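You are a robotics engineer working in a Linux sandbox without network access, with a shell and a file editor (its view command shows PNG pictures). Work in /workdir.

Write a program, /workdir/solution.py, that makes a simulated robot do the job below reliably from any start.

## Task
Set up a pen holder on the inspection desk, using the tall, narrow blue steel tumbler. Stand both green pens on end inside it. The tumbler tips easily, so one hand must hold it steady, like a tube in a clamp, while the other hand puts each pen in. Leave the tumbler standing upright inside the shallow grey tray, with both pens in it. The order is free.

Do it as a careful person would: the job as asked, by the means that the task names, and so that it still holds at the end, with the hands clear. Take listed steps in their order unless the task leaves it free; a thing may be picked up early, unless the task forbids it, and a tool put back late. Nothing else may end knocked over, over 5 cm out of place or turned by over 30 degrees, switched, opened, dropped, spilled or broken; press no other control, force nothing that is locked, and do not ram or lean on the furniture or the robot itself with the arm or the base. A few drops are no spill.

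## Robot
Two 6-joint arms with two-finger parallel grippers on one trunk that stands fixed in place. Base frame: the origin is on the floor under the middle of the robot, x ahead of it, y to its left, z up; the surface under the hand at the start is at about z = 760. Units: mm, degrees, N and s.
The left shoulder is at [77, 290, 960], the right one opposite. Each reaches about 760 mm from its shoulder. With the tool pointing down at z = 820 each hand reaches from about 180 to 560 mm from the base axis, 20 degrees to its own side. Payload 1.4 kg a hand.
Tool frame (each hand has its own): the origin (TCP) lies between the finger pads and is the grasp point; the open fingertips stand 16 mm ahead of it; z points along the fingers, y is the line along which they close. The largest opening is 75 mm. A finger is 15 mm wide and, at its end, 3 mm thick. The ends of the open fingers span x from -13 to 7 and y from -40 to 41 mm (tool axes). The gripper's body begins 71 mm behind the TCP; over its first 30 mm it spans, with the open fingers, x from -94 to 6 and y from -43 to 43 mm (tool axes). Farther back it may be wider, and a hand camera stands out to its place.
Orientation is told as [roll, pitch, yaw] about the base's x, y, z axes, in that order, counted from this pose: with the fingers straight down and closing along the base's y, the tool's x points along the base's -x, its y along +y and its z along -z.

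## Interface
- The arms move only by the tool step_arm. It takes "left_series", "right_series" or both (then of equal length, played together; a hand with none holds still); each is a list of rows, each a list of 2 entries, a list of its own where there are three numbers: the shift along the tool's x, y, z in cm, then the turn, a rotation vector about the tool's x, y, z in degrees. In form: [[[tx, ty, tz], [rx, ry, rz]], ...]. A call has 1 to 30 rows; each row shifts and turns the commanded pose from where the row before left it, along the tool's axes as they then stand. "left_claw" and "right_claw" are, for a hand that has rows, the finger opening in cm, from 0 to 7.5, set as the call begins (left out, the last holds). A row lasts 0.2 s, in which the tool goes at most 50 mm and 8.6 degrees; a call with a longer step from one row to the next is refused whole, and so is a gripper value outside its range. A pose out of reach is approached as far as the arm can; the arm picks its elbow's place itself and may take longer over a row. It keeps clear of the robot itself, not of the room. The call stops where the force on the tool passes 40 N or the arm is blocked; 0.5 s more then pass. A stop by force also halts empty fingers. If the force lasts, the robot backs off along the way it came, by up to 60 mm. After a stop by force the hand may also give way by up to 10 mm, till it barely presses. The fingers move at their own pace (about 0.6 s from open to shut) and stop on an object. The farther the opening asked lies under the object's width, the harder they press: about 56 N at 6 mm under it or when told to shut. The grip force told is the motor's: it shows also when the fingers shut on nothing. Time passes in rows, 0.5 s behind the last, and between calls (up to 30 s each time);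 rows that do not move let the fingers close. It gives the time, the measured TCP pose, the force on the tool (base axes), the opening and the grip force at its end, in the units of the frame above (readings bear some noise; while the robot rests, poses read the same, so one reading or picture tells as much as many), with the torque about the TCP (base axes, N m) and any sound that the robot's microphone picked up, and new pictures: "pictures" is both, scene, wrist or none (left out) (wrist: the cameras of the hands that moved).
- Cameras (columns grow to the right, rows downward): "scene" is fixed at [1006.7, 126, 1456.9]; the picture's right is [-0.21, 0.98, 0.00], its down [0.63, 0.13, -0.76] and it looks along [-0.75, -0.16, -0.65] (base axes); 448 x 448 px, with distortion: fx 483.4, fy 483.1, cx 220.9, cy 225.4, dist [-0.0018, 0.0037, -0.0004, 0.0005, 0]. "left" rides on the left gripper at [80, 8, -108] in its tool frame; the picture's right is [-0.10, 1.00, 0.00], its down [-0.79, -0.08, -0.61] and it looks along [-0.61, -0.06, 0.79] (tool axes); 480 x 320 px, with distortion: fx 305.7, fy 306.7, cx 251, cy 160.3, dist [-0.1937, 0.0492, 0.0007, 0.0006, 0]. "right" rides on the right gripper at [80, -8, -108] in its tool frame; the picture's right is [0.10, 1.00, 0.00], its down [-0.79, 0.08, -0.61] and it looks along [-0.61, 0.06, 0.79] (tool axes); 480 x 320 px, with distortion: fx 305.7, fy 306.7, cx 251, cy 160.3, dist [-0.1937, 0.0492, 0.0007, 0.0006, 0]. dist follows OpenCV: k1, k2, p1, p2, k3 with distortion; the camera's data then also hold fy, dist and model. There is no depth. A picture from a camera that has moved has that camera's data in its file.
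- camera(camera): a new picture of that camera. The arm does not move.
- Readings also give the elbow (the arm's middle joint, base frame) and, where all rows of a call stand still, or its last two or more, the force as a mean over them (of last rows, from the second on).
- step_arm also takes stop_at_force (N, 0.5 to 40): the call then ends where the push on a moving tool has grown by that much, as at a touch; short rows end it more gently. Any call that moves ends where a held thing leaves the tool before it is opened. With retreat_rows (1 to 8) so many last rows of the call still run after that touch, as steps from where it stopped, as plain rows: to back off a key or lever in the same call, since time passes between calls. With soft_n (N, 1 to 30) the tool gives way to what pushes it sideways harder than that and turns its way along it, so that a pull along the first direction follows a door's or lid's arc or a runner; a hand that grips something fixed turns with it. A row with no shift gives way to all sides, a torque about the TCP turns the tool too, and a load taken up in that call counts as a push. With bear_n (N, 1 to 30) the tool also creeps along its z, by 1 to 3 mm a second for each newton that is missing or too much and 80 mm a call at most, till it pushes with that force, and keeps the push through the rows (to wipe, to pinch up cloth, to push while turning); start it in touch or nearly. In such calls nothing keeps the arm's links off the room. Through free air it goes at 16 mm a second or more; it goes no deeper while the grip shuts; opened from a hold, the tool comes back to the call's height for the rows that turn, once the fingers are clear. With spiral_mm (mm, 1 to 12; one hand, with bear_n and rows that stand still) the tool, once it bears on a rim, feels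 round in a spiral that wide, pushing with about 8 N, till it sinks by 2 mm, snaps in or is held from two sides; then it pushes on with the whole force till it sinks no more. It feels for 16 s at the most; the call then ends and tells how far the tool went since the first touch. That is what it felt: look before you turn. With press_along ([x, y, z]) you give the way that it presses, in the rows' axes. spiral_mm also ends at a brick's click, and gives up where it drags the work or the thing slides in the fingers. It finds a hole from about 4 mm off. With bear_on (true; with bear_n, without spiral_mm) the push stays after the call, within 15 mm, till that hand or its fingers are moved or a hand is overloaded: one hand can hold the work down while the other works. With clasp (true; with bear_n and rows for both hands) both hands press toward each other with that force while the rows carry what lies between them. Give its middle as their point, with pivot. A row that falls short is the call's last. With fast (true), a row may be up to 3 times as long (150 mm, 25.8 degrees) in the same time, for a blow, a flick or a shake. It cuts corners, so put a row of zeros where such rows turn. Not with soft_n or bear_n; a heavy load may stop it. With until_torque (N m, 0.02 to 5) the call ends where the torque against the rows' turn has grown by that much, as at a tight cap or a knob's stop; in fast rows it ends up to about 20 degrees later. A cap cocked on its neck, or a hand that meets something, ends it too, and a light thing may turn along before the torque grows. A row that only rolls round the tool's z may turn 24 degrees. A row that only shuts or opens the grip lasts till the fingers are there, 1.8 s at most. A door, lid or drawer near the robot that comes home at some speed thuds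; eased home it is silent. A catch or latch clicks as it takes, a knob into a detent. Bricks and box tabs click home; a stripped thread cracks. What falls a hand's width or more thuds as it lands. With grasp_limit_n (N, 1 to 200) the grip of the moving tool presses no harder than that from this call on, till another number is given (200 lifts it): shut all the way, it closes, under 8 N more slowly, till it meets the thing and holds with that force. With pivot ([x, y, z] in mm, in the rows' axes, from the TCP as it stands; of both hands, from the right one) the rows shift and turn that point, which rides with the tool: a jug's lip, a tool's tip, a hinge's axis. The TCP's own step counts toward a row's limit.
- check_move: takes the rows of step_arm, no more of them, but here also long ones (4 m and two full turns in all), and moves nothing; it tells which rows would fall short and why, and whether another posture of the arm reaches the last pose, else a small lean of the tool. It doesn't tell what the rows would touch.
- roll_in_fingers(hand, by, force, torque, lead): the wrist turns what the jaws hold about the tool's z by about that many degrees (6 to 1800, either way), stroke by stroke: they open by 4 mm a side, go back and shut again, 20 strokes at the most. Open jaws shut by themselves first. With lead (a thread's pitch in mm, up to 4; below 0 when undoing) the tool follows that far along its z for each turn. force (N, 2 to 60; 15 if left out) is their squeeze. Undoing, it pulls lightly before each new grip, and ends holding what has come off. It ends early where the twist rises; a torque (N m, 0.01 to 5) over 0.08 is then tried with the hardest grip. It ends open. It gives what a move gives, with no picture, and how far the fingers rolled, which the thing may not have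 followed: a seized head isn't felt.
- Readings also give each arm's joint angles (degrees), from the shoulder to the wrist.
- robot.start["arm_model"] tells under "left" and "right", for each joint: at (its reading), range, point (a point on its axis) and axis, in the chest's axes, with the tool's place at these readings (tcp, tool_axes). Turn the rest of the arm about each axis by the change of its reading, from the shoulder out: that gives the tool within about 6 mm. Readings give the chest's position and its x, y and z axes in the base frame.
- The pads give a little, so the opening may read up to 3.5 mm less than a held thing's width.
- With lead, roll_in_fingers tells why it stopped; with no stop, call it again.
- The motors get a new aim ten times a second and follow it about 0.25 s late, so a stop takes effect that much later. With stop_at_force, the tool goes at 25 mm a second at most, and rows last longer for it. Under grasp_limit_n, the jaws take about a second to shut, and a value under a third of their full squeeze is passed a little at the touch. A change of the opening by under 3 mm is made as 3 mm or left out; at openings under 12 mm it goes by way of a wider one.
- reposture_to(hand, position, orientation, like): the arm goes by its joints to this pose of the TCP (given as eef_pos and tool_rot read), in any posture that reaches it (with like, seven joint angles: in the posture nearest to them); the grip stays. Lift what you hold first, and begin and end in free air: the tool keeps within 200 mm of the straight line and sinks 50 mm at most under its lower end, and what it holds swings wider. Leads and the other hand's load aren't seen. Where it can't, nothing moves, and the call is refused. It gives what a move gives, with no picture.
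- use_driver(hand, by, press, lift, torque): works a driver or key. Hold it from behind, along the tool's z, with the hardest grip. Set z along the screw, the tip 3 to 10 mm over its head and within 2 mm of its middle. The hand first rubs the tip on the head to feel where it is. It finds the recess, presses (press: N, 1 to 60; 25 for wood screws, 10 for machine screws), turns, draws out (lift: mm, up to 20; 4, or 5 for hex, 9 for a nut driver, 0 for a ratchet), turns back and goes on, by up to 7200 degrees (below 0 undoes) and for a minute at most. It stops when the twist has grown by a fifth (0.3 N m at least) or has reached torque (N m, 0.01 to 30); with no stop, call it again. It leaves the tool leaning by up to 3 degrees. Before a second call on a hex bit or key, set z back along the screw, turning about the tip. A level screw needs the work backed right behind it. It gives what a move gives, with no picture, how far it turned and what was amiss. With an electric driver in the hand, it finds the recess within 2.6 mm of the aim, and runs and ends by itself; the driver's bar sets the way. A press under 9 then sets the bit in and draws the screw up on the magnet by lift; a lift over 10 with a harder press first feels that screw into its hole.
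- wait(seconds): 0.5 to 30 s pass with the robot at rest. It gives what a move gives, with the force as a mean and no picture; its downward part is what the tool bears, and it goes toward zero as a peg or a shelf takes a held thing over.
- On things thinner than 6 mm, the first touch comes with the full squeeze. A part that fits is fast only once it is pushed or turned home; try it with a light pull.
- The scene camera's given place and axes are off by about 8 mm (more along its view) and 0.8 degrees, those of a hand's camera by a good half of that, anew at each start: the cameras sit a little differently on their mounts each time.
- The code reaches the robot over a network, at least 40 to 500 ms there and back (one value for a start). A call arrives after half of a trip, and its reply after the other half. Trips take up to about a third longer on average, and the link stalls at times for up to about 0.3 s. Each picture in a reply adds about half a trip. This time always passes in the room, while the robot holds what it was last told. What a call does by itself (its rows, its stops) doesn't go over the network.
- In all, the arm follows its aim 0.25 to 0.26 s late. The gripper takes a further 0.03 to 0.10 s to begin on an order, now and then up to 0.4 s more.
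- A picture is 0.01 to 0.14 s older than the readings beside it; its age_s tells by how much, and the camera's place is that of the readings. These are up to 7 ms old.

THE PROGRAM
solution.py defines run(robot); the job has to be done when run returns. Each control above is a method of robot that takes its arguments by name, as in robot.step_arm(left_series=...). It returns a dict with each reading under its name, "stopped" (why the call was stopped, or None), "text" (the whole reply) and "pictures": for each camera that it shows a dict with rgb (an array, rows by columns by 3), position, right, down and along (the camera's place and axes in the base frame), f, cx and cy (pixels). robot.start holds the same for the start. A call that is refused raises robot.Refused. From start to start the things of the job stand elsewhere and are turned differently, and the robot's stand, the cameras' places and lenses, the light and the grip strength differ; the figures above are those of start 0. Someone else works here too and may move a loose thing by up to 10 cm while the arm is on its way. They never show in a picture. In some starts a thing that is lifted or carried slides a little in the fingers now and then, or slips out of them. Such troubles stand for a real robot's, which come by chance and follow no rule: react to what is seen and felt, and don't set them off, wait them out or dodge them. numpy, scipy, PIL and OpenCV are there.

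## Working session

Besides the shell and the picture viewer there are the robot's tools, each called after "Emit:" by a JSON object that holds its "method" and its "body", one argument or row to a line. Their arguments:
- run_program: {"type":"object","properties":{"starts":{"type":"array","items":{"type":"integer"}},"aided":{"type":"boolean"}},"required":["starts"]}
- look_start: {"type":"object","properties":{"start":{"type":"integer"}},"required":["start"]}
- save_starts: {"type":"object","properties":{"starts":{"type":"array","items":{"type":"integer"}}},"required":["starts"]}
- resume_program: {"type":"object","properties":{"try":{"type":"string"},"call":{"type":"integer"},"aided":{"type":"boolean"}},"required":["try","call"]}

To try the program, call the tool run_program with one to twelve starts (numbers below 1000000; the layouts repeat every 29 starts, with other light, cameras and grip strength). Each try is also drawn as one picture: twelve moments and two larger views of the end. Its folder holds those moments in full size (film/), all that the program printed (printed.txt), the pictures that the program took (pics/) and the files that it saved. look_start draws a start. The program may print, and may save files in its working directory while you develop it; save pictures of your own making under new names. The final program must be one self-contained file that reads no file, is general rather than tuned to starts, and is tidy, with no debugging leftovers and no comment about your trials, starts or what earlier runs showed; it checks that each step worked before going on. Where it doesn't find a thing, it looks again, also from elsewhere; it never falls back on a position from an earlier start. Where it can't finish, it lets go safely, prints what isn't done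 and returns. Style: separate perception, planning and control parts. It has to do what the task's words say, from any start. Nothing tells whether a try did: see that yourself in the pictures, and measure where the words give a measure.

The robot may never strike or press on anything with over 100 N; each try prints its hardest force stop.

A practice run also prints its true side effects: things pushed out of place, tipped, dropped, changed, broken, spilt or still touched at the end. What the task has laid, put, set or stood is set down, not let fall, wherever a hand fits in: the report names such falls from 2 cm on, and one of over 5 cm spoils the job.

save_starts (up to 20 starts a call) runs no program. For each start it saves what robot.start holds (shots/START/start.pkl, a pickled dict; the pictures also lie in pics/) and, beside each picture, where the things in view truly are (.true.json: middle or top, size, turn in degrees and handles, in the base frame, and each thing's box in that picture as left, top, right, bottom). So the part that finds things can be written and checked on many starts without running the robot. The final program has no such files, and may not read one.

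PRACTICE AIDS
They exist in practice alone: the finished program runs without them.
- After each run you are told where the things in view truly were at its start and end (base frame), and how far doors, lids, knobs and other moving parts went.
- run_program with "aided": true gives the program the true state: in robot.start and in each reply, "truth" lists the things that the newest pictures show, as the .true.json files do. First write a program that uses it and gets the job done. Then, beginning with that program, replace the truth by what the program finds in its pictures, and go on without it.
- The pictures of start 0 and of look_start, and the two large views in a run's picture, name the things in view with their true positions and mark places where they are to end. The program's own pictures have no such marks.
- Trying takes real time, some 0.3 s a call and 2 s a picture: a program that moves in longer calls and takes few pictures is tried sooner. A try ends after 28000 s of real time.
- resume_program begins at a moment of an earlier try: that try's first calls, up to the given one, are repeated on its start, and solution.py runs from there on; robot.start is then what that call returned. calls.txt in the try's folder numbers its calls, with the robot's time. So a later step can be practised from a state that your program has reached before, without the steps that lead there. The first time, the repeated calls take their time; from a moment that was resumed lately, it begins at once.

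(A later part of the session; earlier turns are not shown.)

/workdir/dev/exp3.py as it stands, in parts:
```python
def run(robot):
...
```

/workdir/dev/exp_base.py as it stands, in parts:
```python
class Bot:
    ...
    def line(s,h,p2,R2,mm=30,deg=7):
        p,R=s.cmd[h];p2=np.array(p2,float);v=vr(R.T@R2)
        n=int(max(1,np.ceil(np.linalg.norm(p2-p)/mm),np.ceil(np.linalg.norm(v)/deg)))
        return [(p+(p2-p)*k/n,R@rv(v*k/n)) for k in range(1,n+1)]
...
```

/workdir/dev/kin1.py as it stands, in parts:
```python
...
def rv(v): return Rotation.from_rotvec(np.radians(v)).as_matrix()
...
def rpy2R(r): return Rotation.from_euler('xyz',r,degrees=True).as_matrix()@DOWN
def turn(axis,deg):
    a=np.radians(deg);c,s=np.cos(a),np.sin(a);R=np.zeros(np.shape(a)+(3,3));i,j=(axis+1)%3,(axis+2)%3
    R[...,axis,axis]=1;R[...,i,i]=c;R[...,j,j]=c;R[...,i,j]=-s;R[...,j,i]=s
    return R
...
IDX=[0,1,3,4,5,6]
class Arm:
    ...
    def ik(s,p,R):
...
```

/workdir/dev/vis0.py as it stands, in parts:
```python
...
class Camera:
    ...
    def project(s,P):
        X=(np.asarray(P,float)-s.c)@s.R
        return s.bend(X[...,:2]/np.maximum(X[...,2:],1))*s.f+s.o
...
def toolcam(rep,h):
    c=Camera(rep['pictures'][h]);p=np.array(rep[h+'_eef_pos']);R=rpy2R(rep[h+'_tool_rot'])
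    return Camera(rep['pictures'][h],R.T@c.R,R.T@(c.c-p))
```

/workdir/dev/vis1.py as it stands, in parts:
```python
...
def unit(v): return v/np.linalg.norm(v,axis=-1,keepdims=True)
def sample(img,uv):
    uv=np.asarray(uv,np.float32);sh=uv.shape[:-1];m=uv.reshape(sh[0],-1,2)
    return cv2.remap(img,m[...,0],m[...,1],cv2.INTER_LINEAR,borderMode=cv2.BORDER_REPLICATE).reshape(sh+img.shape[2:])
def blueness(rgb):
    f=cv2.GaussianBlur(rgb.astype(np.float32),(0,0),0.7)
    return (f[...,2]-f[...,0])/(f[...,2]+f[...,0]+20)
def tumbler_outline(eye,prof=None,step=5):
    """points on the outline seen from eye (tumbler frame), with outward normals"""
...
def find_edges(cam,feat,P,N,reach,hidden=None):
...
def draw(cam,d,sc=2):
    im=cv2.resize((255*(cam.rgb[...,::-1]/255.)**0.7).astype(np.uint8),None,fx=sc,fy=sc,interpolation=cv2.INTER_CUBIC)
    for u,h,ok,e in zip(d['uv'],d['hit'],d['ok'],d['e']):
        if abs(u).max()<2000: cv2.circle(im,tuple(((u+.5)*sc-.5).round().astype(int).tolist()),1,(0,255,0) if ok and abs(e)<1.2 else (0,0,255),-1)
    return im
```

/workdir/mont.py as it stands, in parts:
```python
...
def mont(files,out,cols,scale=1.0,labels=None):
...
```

View /workdir/pics/m1.png

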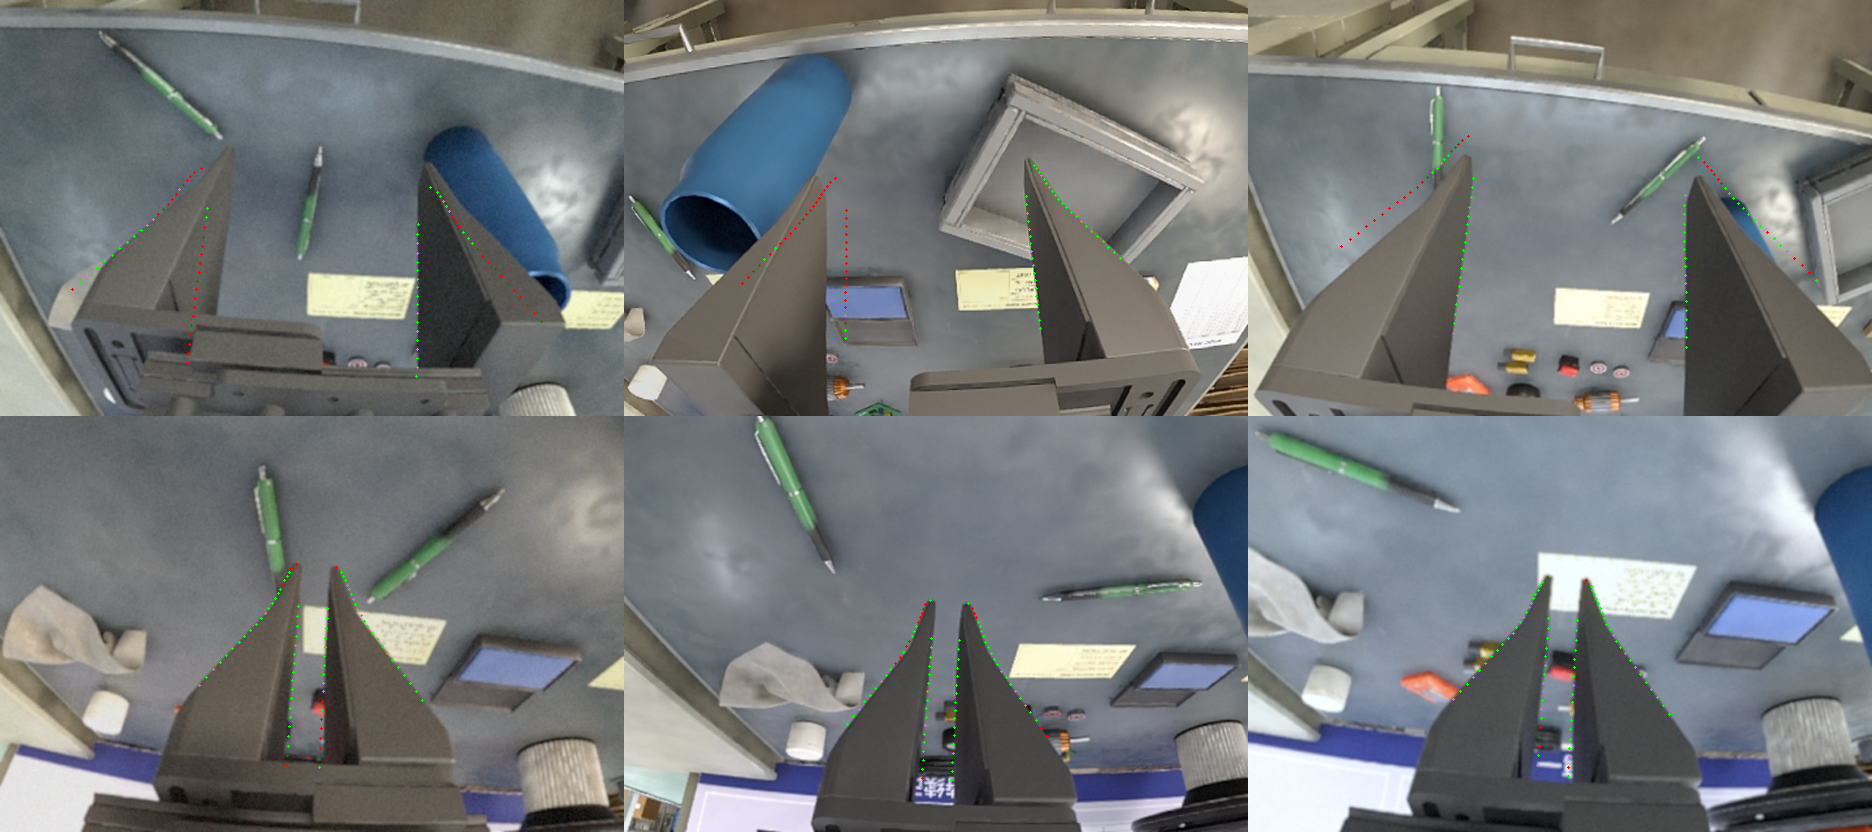

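```bash
cd /workdir/dev && cat > vis2.py <<'E'
FZ=np.array([15,5,-5,-15,-30,-42.])
FING=np.r_[2.7,4.6,6.4,9.3,15.6,20.5,-5.5,-15,-22,-28,-38,-44,0,0]
def finger_outline(w,F=None):
    F=FING if F is None else F
    z=np.arange(13,-42,-2.5);P=[];N=[]
    t=np.interp(-z,-FZ,F[:6]);x=np.interp(-z,-FZ,F[6:12]);zi=z>-31
    for s in(-1,1):
        P+=[np.c_[6.5+0*z,s*(w/2+t),z],np.c_[x,s*(w/2+F[12]+F[13]*(15-z)/45),z][zi],[[6.5,s*(w/2+1.5),16]]*5]
        N+=[[[0,s,0]]*len(z),[[0,-s,0]]*zi.sum(),[[.7,0,.7]]*5]
    T=np.vstack([np.gradient(p,axis=0) if len(p)>5 else [[0,1,0]]*5 for p in map(np.array,P)])
    return np.vstack(P),np.vstack(N),T
def normals2(cam,P,N,T):
    uv=cam.project(P);t=unit(cam.project(P+T*.1)-uv);n=t[:,::-1]*[1,-1]
    return uv,n*np.sign(np.sum(n*(cam.project(P+N)-uv),1))[:,None]
def fit_fingers(views,F=None,dbg=None):
    cam=views[0][0];rot=lambda x:Camera(cam.pic,rv(x[3:])@cam.R,cam.c+x[:3])
    P,N,T=(np.vstack(a) for a in zip(*[finger_outline(w,F) for _,w in views]));m=len(P)//len(views)
    cols=[np.sqrt(cv2.GaussianBlur(c.rgb.astype(np.float32),(0,0),0.8)+5) for c,_ in views]
    t=np.arange(-6,6.1,.5)
    G=np.stack(np.meshgrid(*[np.arange(-14,14.1,1.)]*3),-1).reshape(-1,3);G=G[np.linalg.norm(G,axis=1)<17]
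    uv,n=normals2(cam,P,N,T);score=0
    for k,col in enumerate(cols):
        sl=slice(k*m,k*m+m,2);grey=cv2.GaussianBlur(col.sum(-1),(0,0),1.2);grad=np.dstack(np.gradient(grey)[::-1])
        u=cam.project(P[sl]-G[:,None]);d=np.sum(sample(grad,u)*n[sl],-1);score=score+np.sqrt(np.minimum(np.maximum(d,-.6*d),1)).sum(1)
    x=np.r_[G[np.argmax(score)],0,0,0]
    for reach in(3,2,1.5):
        uv,n=normals2(rot(x),P,N,T);line=uv[:,None]+n[:,None]*t[:,None]
        c=np.vstack([sample(col,line[k*m:k*m+m]) for k,col in enumerate(cols)])
        d=c[:,3:]-c[:,:-3];g=np.linalg.norm(d,axis=-1)*np.where(d.sum(-1)>0,1,.6);tt=(t[3:]+t[:-3])/2
        wgt=g**4*np.exp(-(tt/reach)**4)+1e-9;off=(wgt*tt).sum(1)/wgt.sum(1)
        ok=wgt.max(1)>0.3**4
        x=least_squares(lambda x:np.r_[(np.sum((rot(x).project(P)-uv)*n,1)-off)[ok],x[:3]/8,x[3:]/0.15],x,loss='soft_l1',f_scale=.7).x
    e=np.sum((rot(x).project(P)-uv)*n,1)-off
    if dbg is not None: dbg.update(P=P,hit=uv+n*off[:,None],n=n,e=e,ok=ok,uv=rot(x).project(P),J=np.array([np.sum((rot(x+e*.1).project(P)-rot(x).project(P))*n,1)/.1 for e in np.eye(6)]).T)
    return x,np.mean(ok&(abs(e)<0.8))
E
cat > t4.py <<'E'
import sys,time,json;sys.path.append('..');from mont import mont
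for f in('kin1','vis0','vis1','vis2'): exec(open(f+'.py').read())
V=[]
for s in range(40):
    d=pickle.load(open(f'../shots/{s}/start.pkl','rb'))
    V+=[[(toolcam(d,h),75)] for h in('left','right')]
W=[]
for run in['004_start10','004_start0','004_start15']:
    L=pickle.load(open(f'../runs/{run}/log.pkl','rb'))
    W+=[[(toolcam(L[i][2],'right'),L[i][2]['right_grip_width']) for i in (26,27,28,29)]]
F=FING.copy();nf=len(F)
for it in range(4):
    A=[];B=[];X=[]
    for v in V+W:
        cam=v[0][0];d={};x,q=fit_fingers(v,F,d);c=Camera(cam.pic,rv(x[3:])@cam.R,cam.c+x[:3]);X.append(np.r_[x,q])
        f=lambda F:np.sum((c.project(np.vstack([finger_outline(w,F)[0] for _,w in v]))-d['hit'])*d['n'],1)
        r=f(F);m=d['ok']&(abs(r)<1.5);Jp=np.array([(f(F+.1*e)-r)/.1 for e in np.eye(nf)]).T
        Jx=np.vstack([d['J'][m],np.diag([.3]*3+[6]*3)]);Jp=np.vstack([Jp[m],np.zeros((6,nf))]);r=np.r_[r[m],x*np.r_[[.3]*3,[6]*3]]
        Pj=np.eye(len(r))-Jx@np.linalg.pinv(Jx);k=3 if len(v)>1 else 1;A.append(k*Pj@Jp);B.append(k*Pj@r)
    A=np.vstack(A);B=np.concatenate(B);F=F-np.linalg.solve(A.T@A+np.eye(nf),A.T@B)
    X=np.array(X);print(F.round(1).tolist(),X[:80].mean(0).round(2).tolist(),X[:80].std(0).round(2).tolist(),np.sort(X[:,6])[:6].round(2).tolist(),flush=True)
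for v in W:
    print(fit_fingers(v,F));t=time.time()
    for u in v: print('    ',u[1],fit_fingers([u],F))
    print(time.time()-t)
print(np.abs(X[:80,:3]).max(0))
I=[]
for k in np.argsort(X[:80,6])[:3]:
    d={};fit_fingers(V[k],F,d);I.append(draw(V[k][0][0],d,1.3))
mont(I,'../pics/m1.png',3)
E
time python3 t4.py
```

```text
[2.7, 4.7, 6.3, 9.1, 15.5, 20.4, -5.5, -15.6, -23.1, -29.9, -40.7, -44.0, 0.1, 0.6] [0.03, 0.69, 1.36, -0.03, -0.1, 0.0, 0.95] [4.25, 2.96, 4.95, 0.22, 0.15, 0.12, 0.05] [0.8, 0.82, 0.82, 0.84, 0.86, 0.87]
[2.8, 4.7, 6.3, 9.0, 15.5, 20.4, -5.1, -15.8, -23.8, -31.1, -42.7, -44.0, 0.0, 1.2] [-0.06, 0.69, 0.94, -0.03, -0.03, -0.0, 0.96] [4.27, 2.96, 4.97, 0.21, 0.13, 0.13, 0.04] [0.86, 0.87, 0.87, 0.88, 0.88, 0.89]
[2.8, 4.7, 6.3, 9.0, 15.5, 20.4, -4.5, -15.8, -24.2, -32.0, -44.1, -44.0, -0.1, 1.6] [-0.05, 0.71, 0.82, -0.02, -0.01, 0.0, 0.96] [4.28, 2.95, 4.99, 0.21, 0.13, 0.14, 0.04] [0.86, 0.87, 0.88, 0.88, 0.89, 0.9]
[2.8, 4.7, 6.3, 9.0, 15.5, 20.4, -4.2, -15.8, -24.5, -32.5, -44.9, -44.0, -0.1, 1.9] [-0.01, 0.71, 0.74, -0.02, -0.01, 0.0, 0.96] [4.29, 2.95, 5.0, 0.21, 0.13, 0.14, 0.04] [0.82, 0.86, 0.87, 0.88, 0.89, 0.9]
(array([-0.5,  3.7,  2.8,  0.2,  0.1, -0.1]), np.float64(0.9722222222222222))
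     75.0 (array([-0.5,  3.2,  3. ,  0.1,  0. , -0.3]), np.float64(0.9888888888888889))
     49.9 (array([-0.4,  3.6,  2.8,  0.1,  0. , -0. ]), np.float64(0.9444444444444444))
     30.1 (array([-0.1,  3.4,  2.6,  0.1,  0. ,  0. ]), np.float64(0.9666666666666667))
     9.9 (array([-1.1,  3.4,  3.9,  0.1,  0.1,  0. ]), np.float64(0.9333333333333333))
0.3996131420135498
(array([-6.6,  5.3,  2.4, -0. ,  0.2,  0.6]), np.float64(0.9444444444444444))
     75.0 (array([-6.6,  4.4,  2.4, -0.1,  0.1,  0.2]), np.float64(0.9555555555555556))
     50.0 (array([-6.6,  4.8,  2.5, -0.1,  0.1,  0.4]), np.float64(0.9777777777777777))
     30.0 (array([-6.4,  4.6,  2.7, -0. ,  0. ,  0.2]), np.float64(0.9555555555555556))
     10.0 (array([-6. ,  5.1,  1.9, -0. ,  0. ,  0.6]), np.float64(0.8777777777777778))
0.3946394920349121
(array([ 9.4,  0. ,  2.3, -0.3, -0. , -0.3]), np.float64(0.9805555555555555))
     75.0 (array([ 9.5,  1. ,  2.2, -0.1, -0. , -0. ]), np.float64(0.9777777777777777))
     50.0 (array([ 9.5,  0.9,  2.2, -0.2, -0. , -0.1]), np.float64(0.9777777777777777))
     30.0 (array([ 9.4,  1. ,  2.4, -0.1, -0. , -0.1]), np.float64(0.9777777777777777))
     10.1 (array([ 9.9,  1.1,  1.6, -0.2,  0. , -0.1]), np.float64(0.9666666666666667))
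0.40204811096191406
[11.1 11.6 17.7]
real	0m42.841s
user	0m40.542s
sys	0m3.811s
```

View /workdir/pics/m1.png

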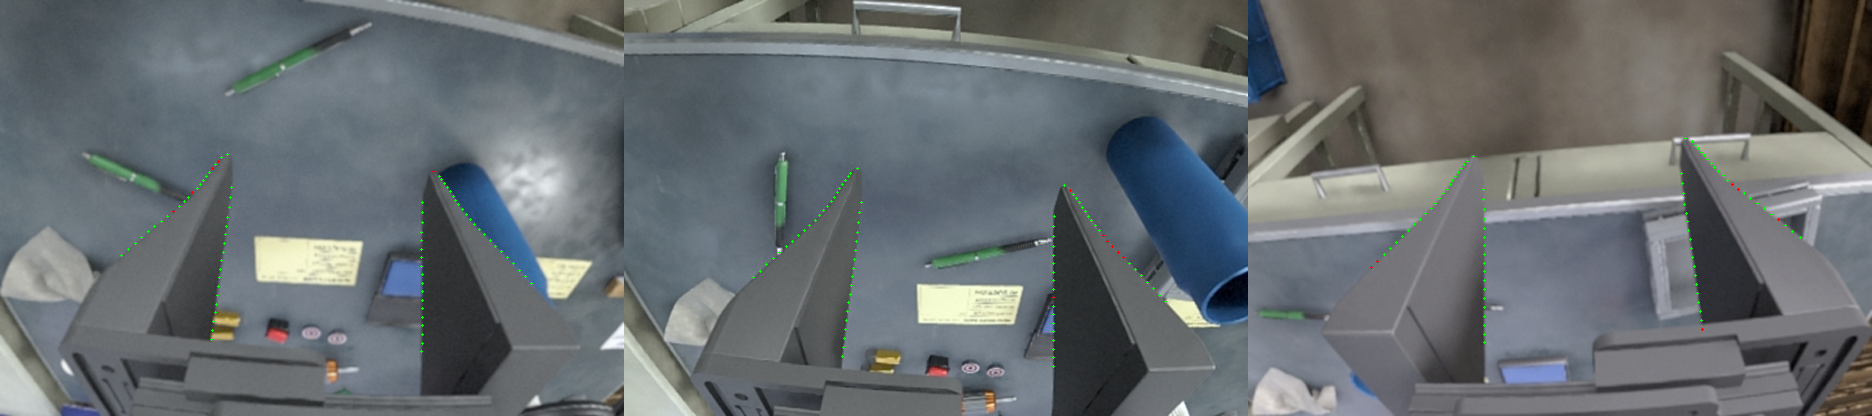

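```bash
cd /workdir/dev && sed -i 's/^FING=.*/FING=np.r_[2.8,4.7,6.3,9.0,15.5,20.4,-4.2,-15.8,-24.5,-32.5,-44.9,-60,-0.1,1.9]/; s/np.arange(-14,14.1,1.)/np.arange(-18,18.1,1.2)/; s/axis=1)<17\]/axis=1)<20]/' vis2.py && cat > vis3.py <<'E'
def greenness(rgb):
    f=cv2.GaussianBlur(rgb.astype(np.float32),(0,0),0.7)
    return (f[...,1]-np.maximum(f[...,0],f[...,2]))/(f[...,1]+20)
def calibrated(rep,h,x):
    t=toolcam(rep,h);return Camera(t.pic,rv(x[3:])@t.R,t.c+x[:3])
def placed(t,p,R): return Camera(t.pic,R@t.R,p+R@t.c)
def finger_mask(tcam,w,grow=3):
    m=np.zeros(tcam.rgb.shape[:2],np.uint8)
    for s in(-1,1):
        ring=[[[6.5,s*(w/2+t),z],[6.5,s*w/2,z],[x,s*w/2,z],[x,s*(w/2+t),z]] for z,t,x in[(16,3,-3),(-5,6.5,-24),(-30,15.5,-45),(-53,25,-80),(-70,26,-94)]]
        for a,b in zip(ring,ring[1:]): cv2.fillConvexPoly(m,cv2.convexHull(tcam.project(a+b).round().astype(np.int32)),1)
    cv2.fillPoly(m,[tcam.project([[6.5,y,-62] for y in np.linspace(-62,62,9)]+[[6.5,y,-100] for y in(62,0,-62)]).round().astype(np.int32)],1)
    return cv2.dilate(m,np.ones((2*grow+1,)*2,np.uint8))
E
cat > t5.py <<'E'
import sys,time,json;sys.path.append('..');from mont import mont
for f in('kin1','vis0','vis1','vis2','vis3'): exec(open(f+'.py').read())
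def rect(t):
    c=np.array(t['centre']);R=turn(2,t['yaw']);a,b=np.array(t['size'][:2])/2;u=np.linspace(-.9,.9,12);P=[];N=[]
    for s in(-1,1):
        P+=[np.c_[s*a+0*u,b*u,0*u],np.c_[a*u,s*b+0*u,0*u]];N+=[[[s,0,0]]*12,[[0,s,0]]*12]
    return np.vstack(P)@R.T+c,np.vstack(N)@R.T
def truepose(rep,h,cal,things,dbg=None):
    tc=calibrated(rep,h,cal);p=np.array(rep[h+'_eef_pos']);R=rpy2R(rep[h+'_tool_rot']);hid=finger_mask(tc,rep[h+'_grip_width'])
    f=cv2.GaussianBlur(tc.rgb.astype(np.float32),(0,0),.7);card=np.clip((np.minimum(f[...,0],f[...,1])-130)/100,0,1);blue=blueness(tc.rgb);gr=greenness(tc.rgb)
    x=np.zeros(6);cam=lambda x:placed(tc,p+x[:3],rv(x[3:])@R)
    T=np.array([t for t in things if t['name']=='steel tumbler'][0]['centre'])-[0,0,90]
    for reach in(35,25,15,8,4,3,3):
        c=cam(x);S=[]
        for t in things:
            if 'route card' in t['name']: P,N=rect(t);S.append((P,)+find_edges(c,card,P,N,reach,hid)[:4])
            if t['name']=='pen':
                d=turn(2,t['yaw']);s=np.linspace(-14,55,8)*SG
                P=np.vstack([np.c_[s,4.5+0*s,0*s],np.c_[s,-4.5+0*s,0*s],[[61*SG,0,0]]*4,[[-20*SG,0,0]]*4])@d.T+t['centre'];N=np.vstack([[[0,1,0]]*8,[[0,-1,0]]*8,[[SG,0,0]]*4,[[-SG,0,0]]*4])@d.T
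                S.append((P,)+find_edges(c,gr,P,N,reach,hid)[:4])
        P,N=tumbler_outline(c.c-T);S.append((P+T,)+find_edges(c,blue,P+T,N,reach,hid)[:4])
        P,hit,n,st,seen=(np.concatenate(a) for a in zip(*S));ok=seen&(st>.08)
        def res(x):
            e=np.sum((cam(x).project(P[ok])-hit[ok])*n[ok],1);return np.r_[np.sign(e)*np.sqrt(np.log1p((e/max(reach/4,.8))**2)),x[:3]/20,x[3:]/5]
        r=least_squares(res,x);x=r.x
    e=np.sum((cam(x).project(P)-hit)*n,1)
    if dbg is not None: dbg.update(P=P,hit=hit,n=n,e=e,ok=ok,uv=cam(x).project(P))
    return x,np.sum(ok&(abs(e)<1.5))/seen.sum(),np.sqrt(np.diag(np.linalg.inv(r.jac.T@r.jac))),cam(x)
SG=1
if __name__=='__main__':
  I=[]
  for run in['004_start10','004_start0','004_start15']:
    L=pickle.load(open(f'../runs/{run}/log.pkl','rb'));th={}
    for l in L:
        for t in l[2].get('truth',[]):
            if 'centre' in t: th[(t['name'],tuple(t['centre']))]=t
    th=list(th.values())
    for h in('right','left'):
        cal,_=fit_fingers([(toolcam(L[0][2],h),75)]);a=Arm(h)
        for i,l in enumerate(L[:27]):
            r=l[2]
            if h not in r['pictures'] or (h=='left' and 4<i<12): continue
            d={};x,q,sd,c=truepose(r,h,cal,th,d);qq=np.array(r[h+'_joint angles'])[IDX];p=np.array(r[h+'_eef_pos']);R=rpy2R(r[h+'_tool_rot'])
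            print(run[-2:],h[0],i,'dp',x[:3],'dR',x[3:],'dq',a.ik(p+x[:3],rv(x[3:])@R)-a.ik(p,R),'q',qq.round().astype(int),round(q,2),sd[:3].max().round(1),sd[3:].max().round(1))
            if i in(15,20): I.append(draw(c,d,1.3))
  mont(I,'../pics/m1.png',3)
E
python3 t5.py
```

```text
10 r 0 dp [2.4 1.7 4.3] dR [ 0.4 -0.   1.4] dq [ 0.2  0.5 -1.6  1.  -0.4 -1.2] q [14 10 96 74 90 14] 0.75 1.0 0.2
10 r 1 dp [ 3.9 -0.   3.8] dR [ 0.5 -0.   1.8] dq [-0.2  1.  -1.7  0.9 -0.9 -1.9] q [ -6  -6 105  71  89  -6] 0.82 1.5 0.3
10 r 14 dp [ 3.8 -0.1  5. ] dR [0.5 0.6 1.6] dq [-0.2  1.4 -3.   2.1 -0.7 -1.7] q [ 7 21 86 69 90  7] 0.88 0.9 0.2
10 r 15 dp [ 4.5 -1.1  5.6] dR [0.1 1.  1.7] dq [-0.5  1.7 -3.4  2.6 -0.9 -2. ] q [  8   8 103  50  92   8] 0.86 1.1 0.2
10 r 16 dp [ 3.7 -0.6  1.4] dR [-0.6  0.2  1.8] dq [-0.4  0.8 -1.1  0.4 -0.9 -2.1] q [ 10  -8 126  24  96   8] 1.0 2.6 0.5
10 r 17 dp [-5.2  3.9  3.9] dR [-0.2 -1.2  0.9] dq [ 1.  -2.2  1.7 -0.8  0.4 -0. ] q [  7   7 103  51  82 -22] 0.79 1.2 0.3
10 r 18 dp [ 3.9 -0.6  0.9] dR [0.  0.6 1.7] dq [-0.3  1.1 -1.6  0.6 -0.7 -2. ] q [ 10   9 102  54 102  38] 0.81 3.3 0.6
10 r 19 dp [ 15.7  -9.3 -62.4] dR [ 0.1 -8.8  3.6] dq [ -1.9  -0.2  16.4 -25.   -1.3  -5.3] q [  2  10 100  59  91  62] 0.89 3.4 1.0
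10 r 20 dp [2.5 0.9 4. ] dR [0.7 0.4 1.8] dq [-0.3  0.4 -1.6  1.3 -1.1 -2. ] q [ 15  13  97  60  92 -45] 0.72 1.2 0.2
10 r 21 dp [1.2 2.3 6.1] dR [0.3 1.  1.6] dq [-0.1  0.3 -2.1  2.6 -0.9 -1.6] q [ 17  11 113  47  93 -83] 0.85 2.7 0.6
10 r 22 dp [3.8 0.1 5.2] dR [0.4 0.9 2.1] dq [-0.2  1.3 -2.9  2.4 -0.9 -2.2] q [  8  18 101  51  92   8] 0.78 2.8 0.7
10 r 23 dp [ 23.7 -10.5 -51.6] dR [ 0.1 -1.1  2.2] dq [ -2.2   9.2   1.7 -12.   -0.9  -4.3] q [  2   8 116  47  90 101] 0.69 5.0 3.2
10 r 24 dp [3.4 0.9 6.9] dR [-0.3  1.   1.4] dq [ 0.1  1.5 -3.4  2.9 -0.3 -1.3] q [  9   8 104  49  93   8] 0.83 2.3 0.5
10 r 25 dp [1.9 1.5 0.7] dR [-0.1  0.1  1.9] dq [ 0.1  0.5 -1.   0.5 -0.5 -1.7] q [ 7 30 85 46 93  6] 0.88 2.5 0.6
10 r 26 dp [2.3 0.  5.8] dR [-0.2  1.   1.8] dq [-0.2  0.9 -2.6  2.5 -0.7 -1.9] q [ 17  13 108  40  96  16] 0.78 0.6 0.2
10 l 0 dp [6.6 3.5 7.8] dR [2.9 4.2 0.8] dq [-1.   5.7 -8.5  7.9  0.4 -0.2] q [31 16 88 75 90 31] 0.92 1.8 0.3
10 l 2 dp [ 1.6 -1.8  1.9] dR [0.1 4.2 0.1] dq [ 0.2  4.3 -4.8  4.6 -0.2  0.3] q [ 4 -4 98 70 91  4] 0.83 1.3 0.2
10 l 3 dp [ 1.2  9.  -2. ] dR [2.3 3.3 0.7] dq [-1.1  3.2 -4.2  5.1  0.2 -0.5] q [ 30  15  82  66  80 -32] 0.73 0.7 0.1
10 l 4 dp [-1.2  8.9 -9.5] dR [0.7 2.9 0.2] dq [-1.6  1.9 -0.8  2.4 -1.2 -1.1] q [ 24   3 118  26  66 -32] 0.63 0.6 0.2
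10 l 13 dp [  1.9 -11.    7. ] dR [0.3 4.9 0.6] dq [ 2.9  4.7 -6.3  6.3  1.7  3.2] q [ -7  -9 109  60  87  -7] 0.84 2.0 0.3
t0 r 0 dp [ 5.7 -6.7  1.3] dR [-4.7  1.7  1.1] dq [ 0.3  4.  -5.   4.8  3.3 -0.8] q [30 13 91 74 90 30] 0.83 0.5 0.1
t0 r 1 dp [39.9 -2.9 37.7] dR [-4.4  8.   3.1] dq [  3.3  17.2 -26.2  16.7   5.   -0.4] q [ -6  -5 103  72  89  -6] 0.56 8.8 1.3
t0 r 14 dp [ 7.9 -9.6 -4. ] dR [-2.   3.8  1.9] dq [-0.7  5.5 -6.5  4.9  1.4 -2.7] q [ 8 21 86 68 91  8] 0.6 2.6 0.4
t0 r 15 dp [ 8.9 -8.7 -6.9] dR [-2.5  4.   1.4] dq [-0.7  5.7 -5.7  4.2  1.2 -2.6] q [  9   8 103  50  93   8] 0.64 1.9 0.4
t0 r 16 dp [ 10.8  -7.9 -11.9] dR [-2.7  4.   0.5] dq [-0.9  5.9 -4.3  2.5  0.7 -2.4] q [ 10  -8 126  24  96   8] 0.75 1.6 0.5
t0 r 17 dp [ 2.7 -3.5  0.8] dR [-3.8  4.2  0.8] dq [ 0.9  4.7 -6.3  6.4  3.1 -0.8] q [  8   7 104  50  83 -21] 0.76 1.7 0.5
t0 r 18 dp [ 6.2 -6.9 -3.8] dR [-3.   3.8  1.2] dq [-0.2  4.9 -5.2  4.2  1.9 -1.9] q [ 10   9 102  54 103  38] 0.72 1.9 0.5
t0 r 19 dp [ 5.2 -3.3 -4.8] dR [-2.8  4.3  1.7] dq [ 0.7  5.4 -6.1  5.1  2.5 -1.3] q [  2  10 100  60  91  62] 0.67 11.7 1.4
t0 r 20 dp [-26.6   1.    9.1] dR [-4.5  0.4 -3.5] dq [ 3.5 -3.4  2.7  2.8  5.3  6.3] q [ 15  13  97  60  92 -45] 0.6 2.8 0.7
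t0 r 21 dp [ 7.  -6.8 -5. ] dR [-3.9  2.4  1.7] dq [-0.1  4.  -3.4  2.8  2.8 -2.2] q [ 17  11 113  47  92 -83] 0.64 2.7 0.5
t0 r 22 dp [-26.   -6.7  11. ] dR [-2.9  2.4  1.4] dq [ 0.9 -3.7  2.3  4.1  2.4 -0.9] q [  8  18 101  51  92   8] 0.43 3.7 1.2
t0 r 23 dp [ 36.1 -14.  -30.5] dR [ 1.6 -2.   3.5] dq [-3.7  9.2 -3.2 -7.9 -2.9 -6.8] q [  2   8 116  46  90 101] 0.96 9.8 4.3
t0 r 24 dp [ 9.7 -5.6 -5.1] dR [-3.5  4.2  1.3] dq [ 0.2  6.2 -6.7  5.   2.4 -1.8] q [  8   8 104  50  92   8] 0.64 1.9 0.4
t0 r 25 dp [ 3.4 -0.  -5.5] dR [-3.1  4.1  1.1] dq [ 0.9  5.3 -7.5  6.7  2.3 -0.9] q [ 7 30 84 46 92  7] 0.73 1.3 0.4
t0 r 26 dp [ 10.6 -11.4  -5.9] dR [-3.1  3.5  1.7] dq [-1.3  5.3 -5.8  4.4  1.  -3.5] q [ 17  13 109  40  96  16] 0.62 1.5 0.3
t0 l 0 dp [ 0.1 -6.5  0.4] dR [-0.7 -1.4  2.3] dq [ 0.8 -0.9  0.8 -1.5  0.2  3.1] q [31 15 90 75 90 31] 0.73 0.5 0.1
t0 l 2 dp [  5.3 -12.3  15.7] dR [ 0.8 -0.2  1.3] dq [ 3.   2.  -5.5  3.6  1.9  4. ] q [ 4 -4 99 70 91  4] 0.9 1.3 0.2
t0 l 3 dp [-4.1 -3.2  2.9] dR [-1.9 -0.8  1.8] dq [ 0.4 -2.1  1.8 -1.9 -0.4  2.5] q [ 35   1  98  64  79 -33] 0.88 0.6 0.1
t0 l 4 dp [-14.1  -4.   -0.3] dR [-3.1 -1.   5.4] dq [ 2.3 -6.1  6.5 -6.3  2.4  8.4] q [ 27 -11 131  30  64 -36] 0.58 0.7 0.3
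t0 l 13 dp [ -2.  -15.4  -4.6] dR [-1.2 -2.7  3.4] dq [ 2.8 -3.3  4.2 -3.8  0.9  6.2] q [ -7  -9 108  61  87  -6] 0.79 5.5 0.8
15 r 0 dp [2.9 1.6 2. ] dR [-0.2  0.9 -2.2] dq [-0.4  1.4 -2.   1.5 -0.2  1.8] q [30 14 91 75 90 30] 0.76 0.7 0.1
15 r 1 dp [34.6 20.9 35.6] dR [-4.2  3.8  1.5] dq [  7.3  11.8 -19.9  11.8   5.1   5.1] q [ -6  -5 104  71  89  -6] 0.64 2.2 0.4
15 r 14 dp [ -6.4 -11.4  -1.9] dR [ 3.4  1.2 -3. ] dq [-3.5 -1.   2.  -0.1 -3.5 -0.3] q [ 8 20 87 68 90  7] 0.65 1.3 0.3
15 r 15 dp [ -5.5 -14.7  -4.8] dR [ 4.2  1.7 -2.3] dq [-4.6 -0.3  1.4  0.2 -4.9 -0.8] q [  8   8 103  50  93   8] 0.65 1.2 0.3
15 r 16 dp [14.4 25.  15.9] dR [-4.5  2.8 -1.6] dq [  6.5   7.  -11.5   9.2   7.8   4.4] q [ 10  -8 126  24  96   8] 0.65 3.5 0.8
15 r 17 dp [-0.7  5.3  4.7] dR [ 0.   1.5 -1.8] dq [ 0.9  1.1 -2.5  2.5  0.6  2.6] q [  7   7 103  50  82 -21] 0.78 1.4 0.3
15 r 18 dp [-12.4 -10.9   1.6] dR [ 3.4  0.6 -1.5] dq [-3.3 -3.   2.9 -0.  -3.8 -0.8] q [ 10   9 102  54 102  38] 0.55 5.9 1.0
15 r 19 dp [-16.7  -5.2   1.6] dR [ 2.2 -0.9 -1.7] dq [-2.  -4.8  5.6 -1.8 -2.2  0.1] q [  2  11 100  60  91  62] 0.62 8.7 2.1
15 r 20 dp [-0.3 -5.6  1.9] dR [ 1.3  1.4 -1.7] dq [-1.7  0.8 -1.7  1.9 -1.6  0.3] q [ 14  13  96  61  92 -45] 0.73 2.0 0.3
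15 r 21 dp [ 5.2 -2.1 12.4] dR [-0.8  3.4 -1.4] dq [-0.7  3.3 -7.4  7.7 -0.1  0.8] q [ 17  11 112  48  93 -83] 0.82 2.3 0.5
15 r 22 dp [ -4.6 -14.3  -8.1] dR [ 5.   1.  -1.6] dq [-4.7 -0.3  2.5 -1.7 -5.5 -2.2] q [  8  18 101  51  92   8] 0.63 1.4 0.4
15 r 23 dp [-7.3 -7.6 -6.8] dR [ 0.7  1.6 -0.5] dq [-1.8  0.3  1.2  0.2 -0.9 -1.2] q [  1   8 116  46  90 101] 0.33 15.9 4.1
15 r 24 dp [ -5.2 -15.   -5.3] dR [ 4.4  1.6 -2.2] dq [-4.8 -0.3  1.5 -0.1 -5.1 -1. ] q [  8   8 104  49  93   9] 0.64 1.2 0.3
15 r 25 dp [  1.6  -6.1 -13.6] dR [ 4.3  0.1 -0.9] dq [-2.5  0.5  2.5 -3.4 -4.6 -0.1] q [ 7 30 84 46 92  6] 0.68 4.0 0.6
15 r 26 dp [1.3 1.1 3.2] dR [ 0.2  1.4 -1.8] dq [-0.1  1.3 -2.5  2.7 -0.1  1.8] q [ 17  13 109  40  95  16] 0.7 0.8 0.2
15 l 0 dp [ 6.4 -0.1  5.1] dR [ 1.9  0.2 -1.3] dq [ 0.3  2.6 -4.6  3.2  1.5 -1. ] q [33 18 85 76 90 33] 0.89 2.4 0.3
15 l 2 dp [  6.8 -12.   11.9] dR [ 3.1  2.  -0.7] dq [ 4.1  4.4 -7.2  5.2  3.6  2.6] q [ 4 -4 98 71 91  4] 0.78 1.0 0.2
15 l 3 dp [4.3 0.  2.5] dR [ 1.9 -0.4 -0.6] dq [ 0.5  1.6 -2.7  1.9  1.8 -0.6] q [ 30  15  83  66  80 -32] 0.8 0.6 0.1
15 l 4 dp [ 0.2  3.5 -4.9] dR [-0.3 -1.8 -0.5] dq [-0.5 -1.   2.7 -3.  -0.1 -1.2] q [ 24   2 119  26  66 -33] 0.71 0.7 0.2
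15 l 13 dp [ -8.3   8.9 -12. ] dR [-1.6 -1.3 -1. ] dq [-3.5 -2.6  5.  -3.3 -3.1 -3.6] q [ -6  -8 109  60  88  -6] 0.63 1.7 0.3
```

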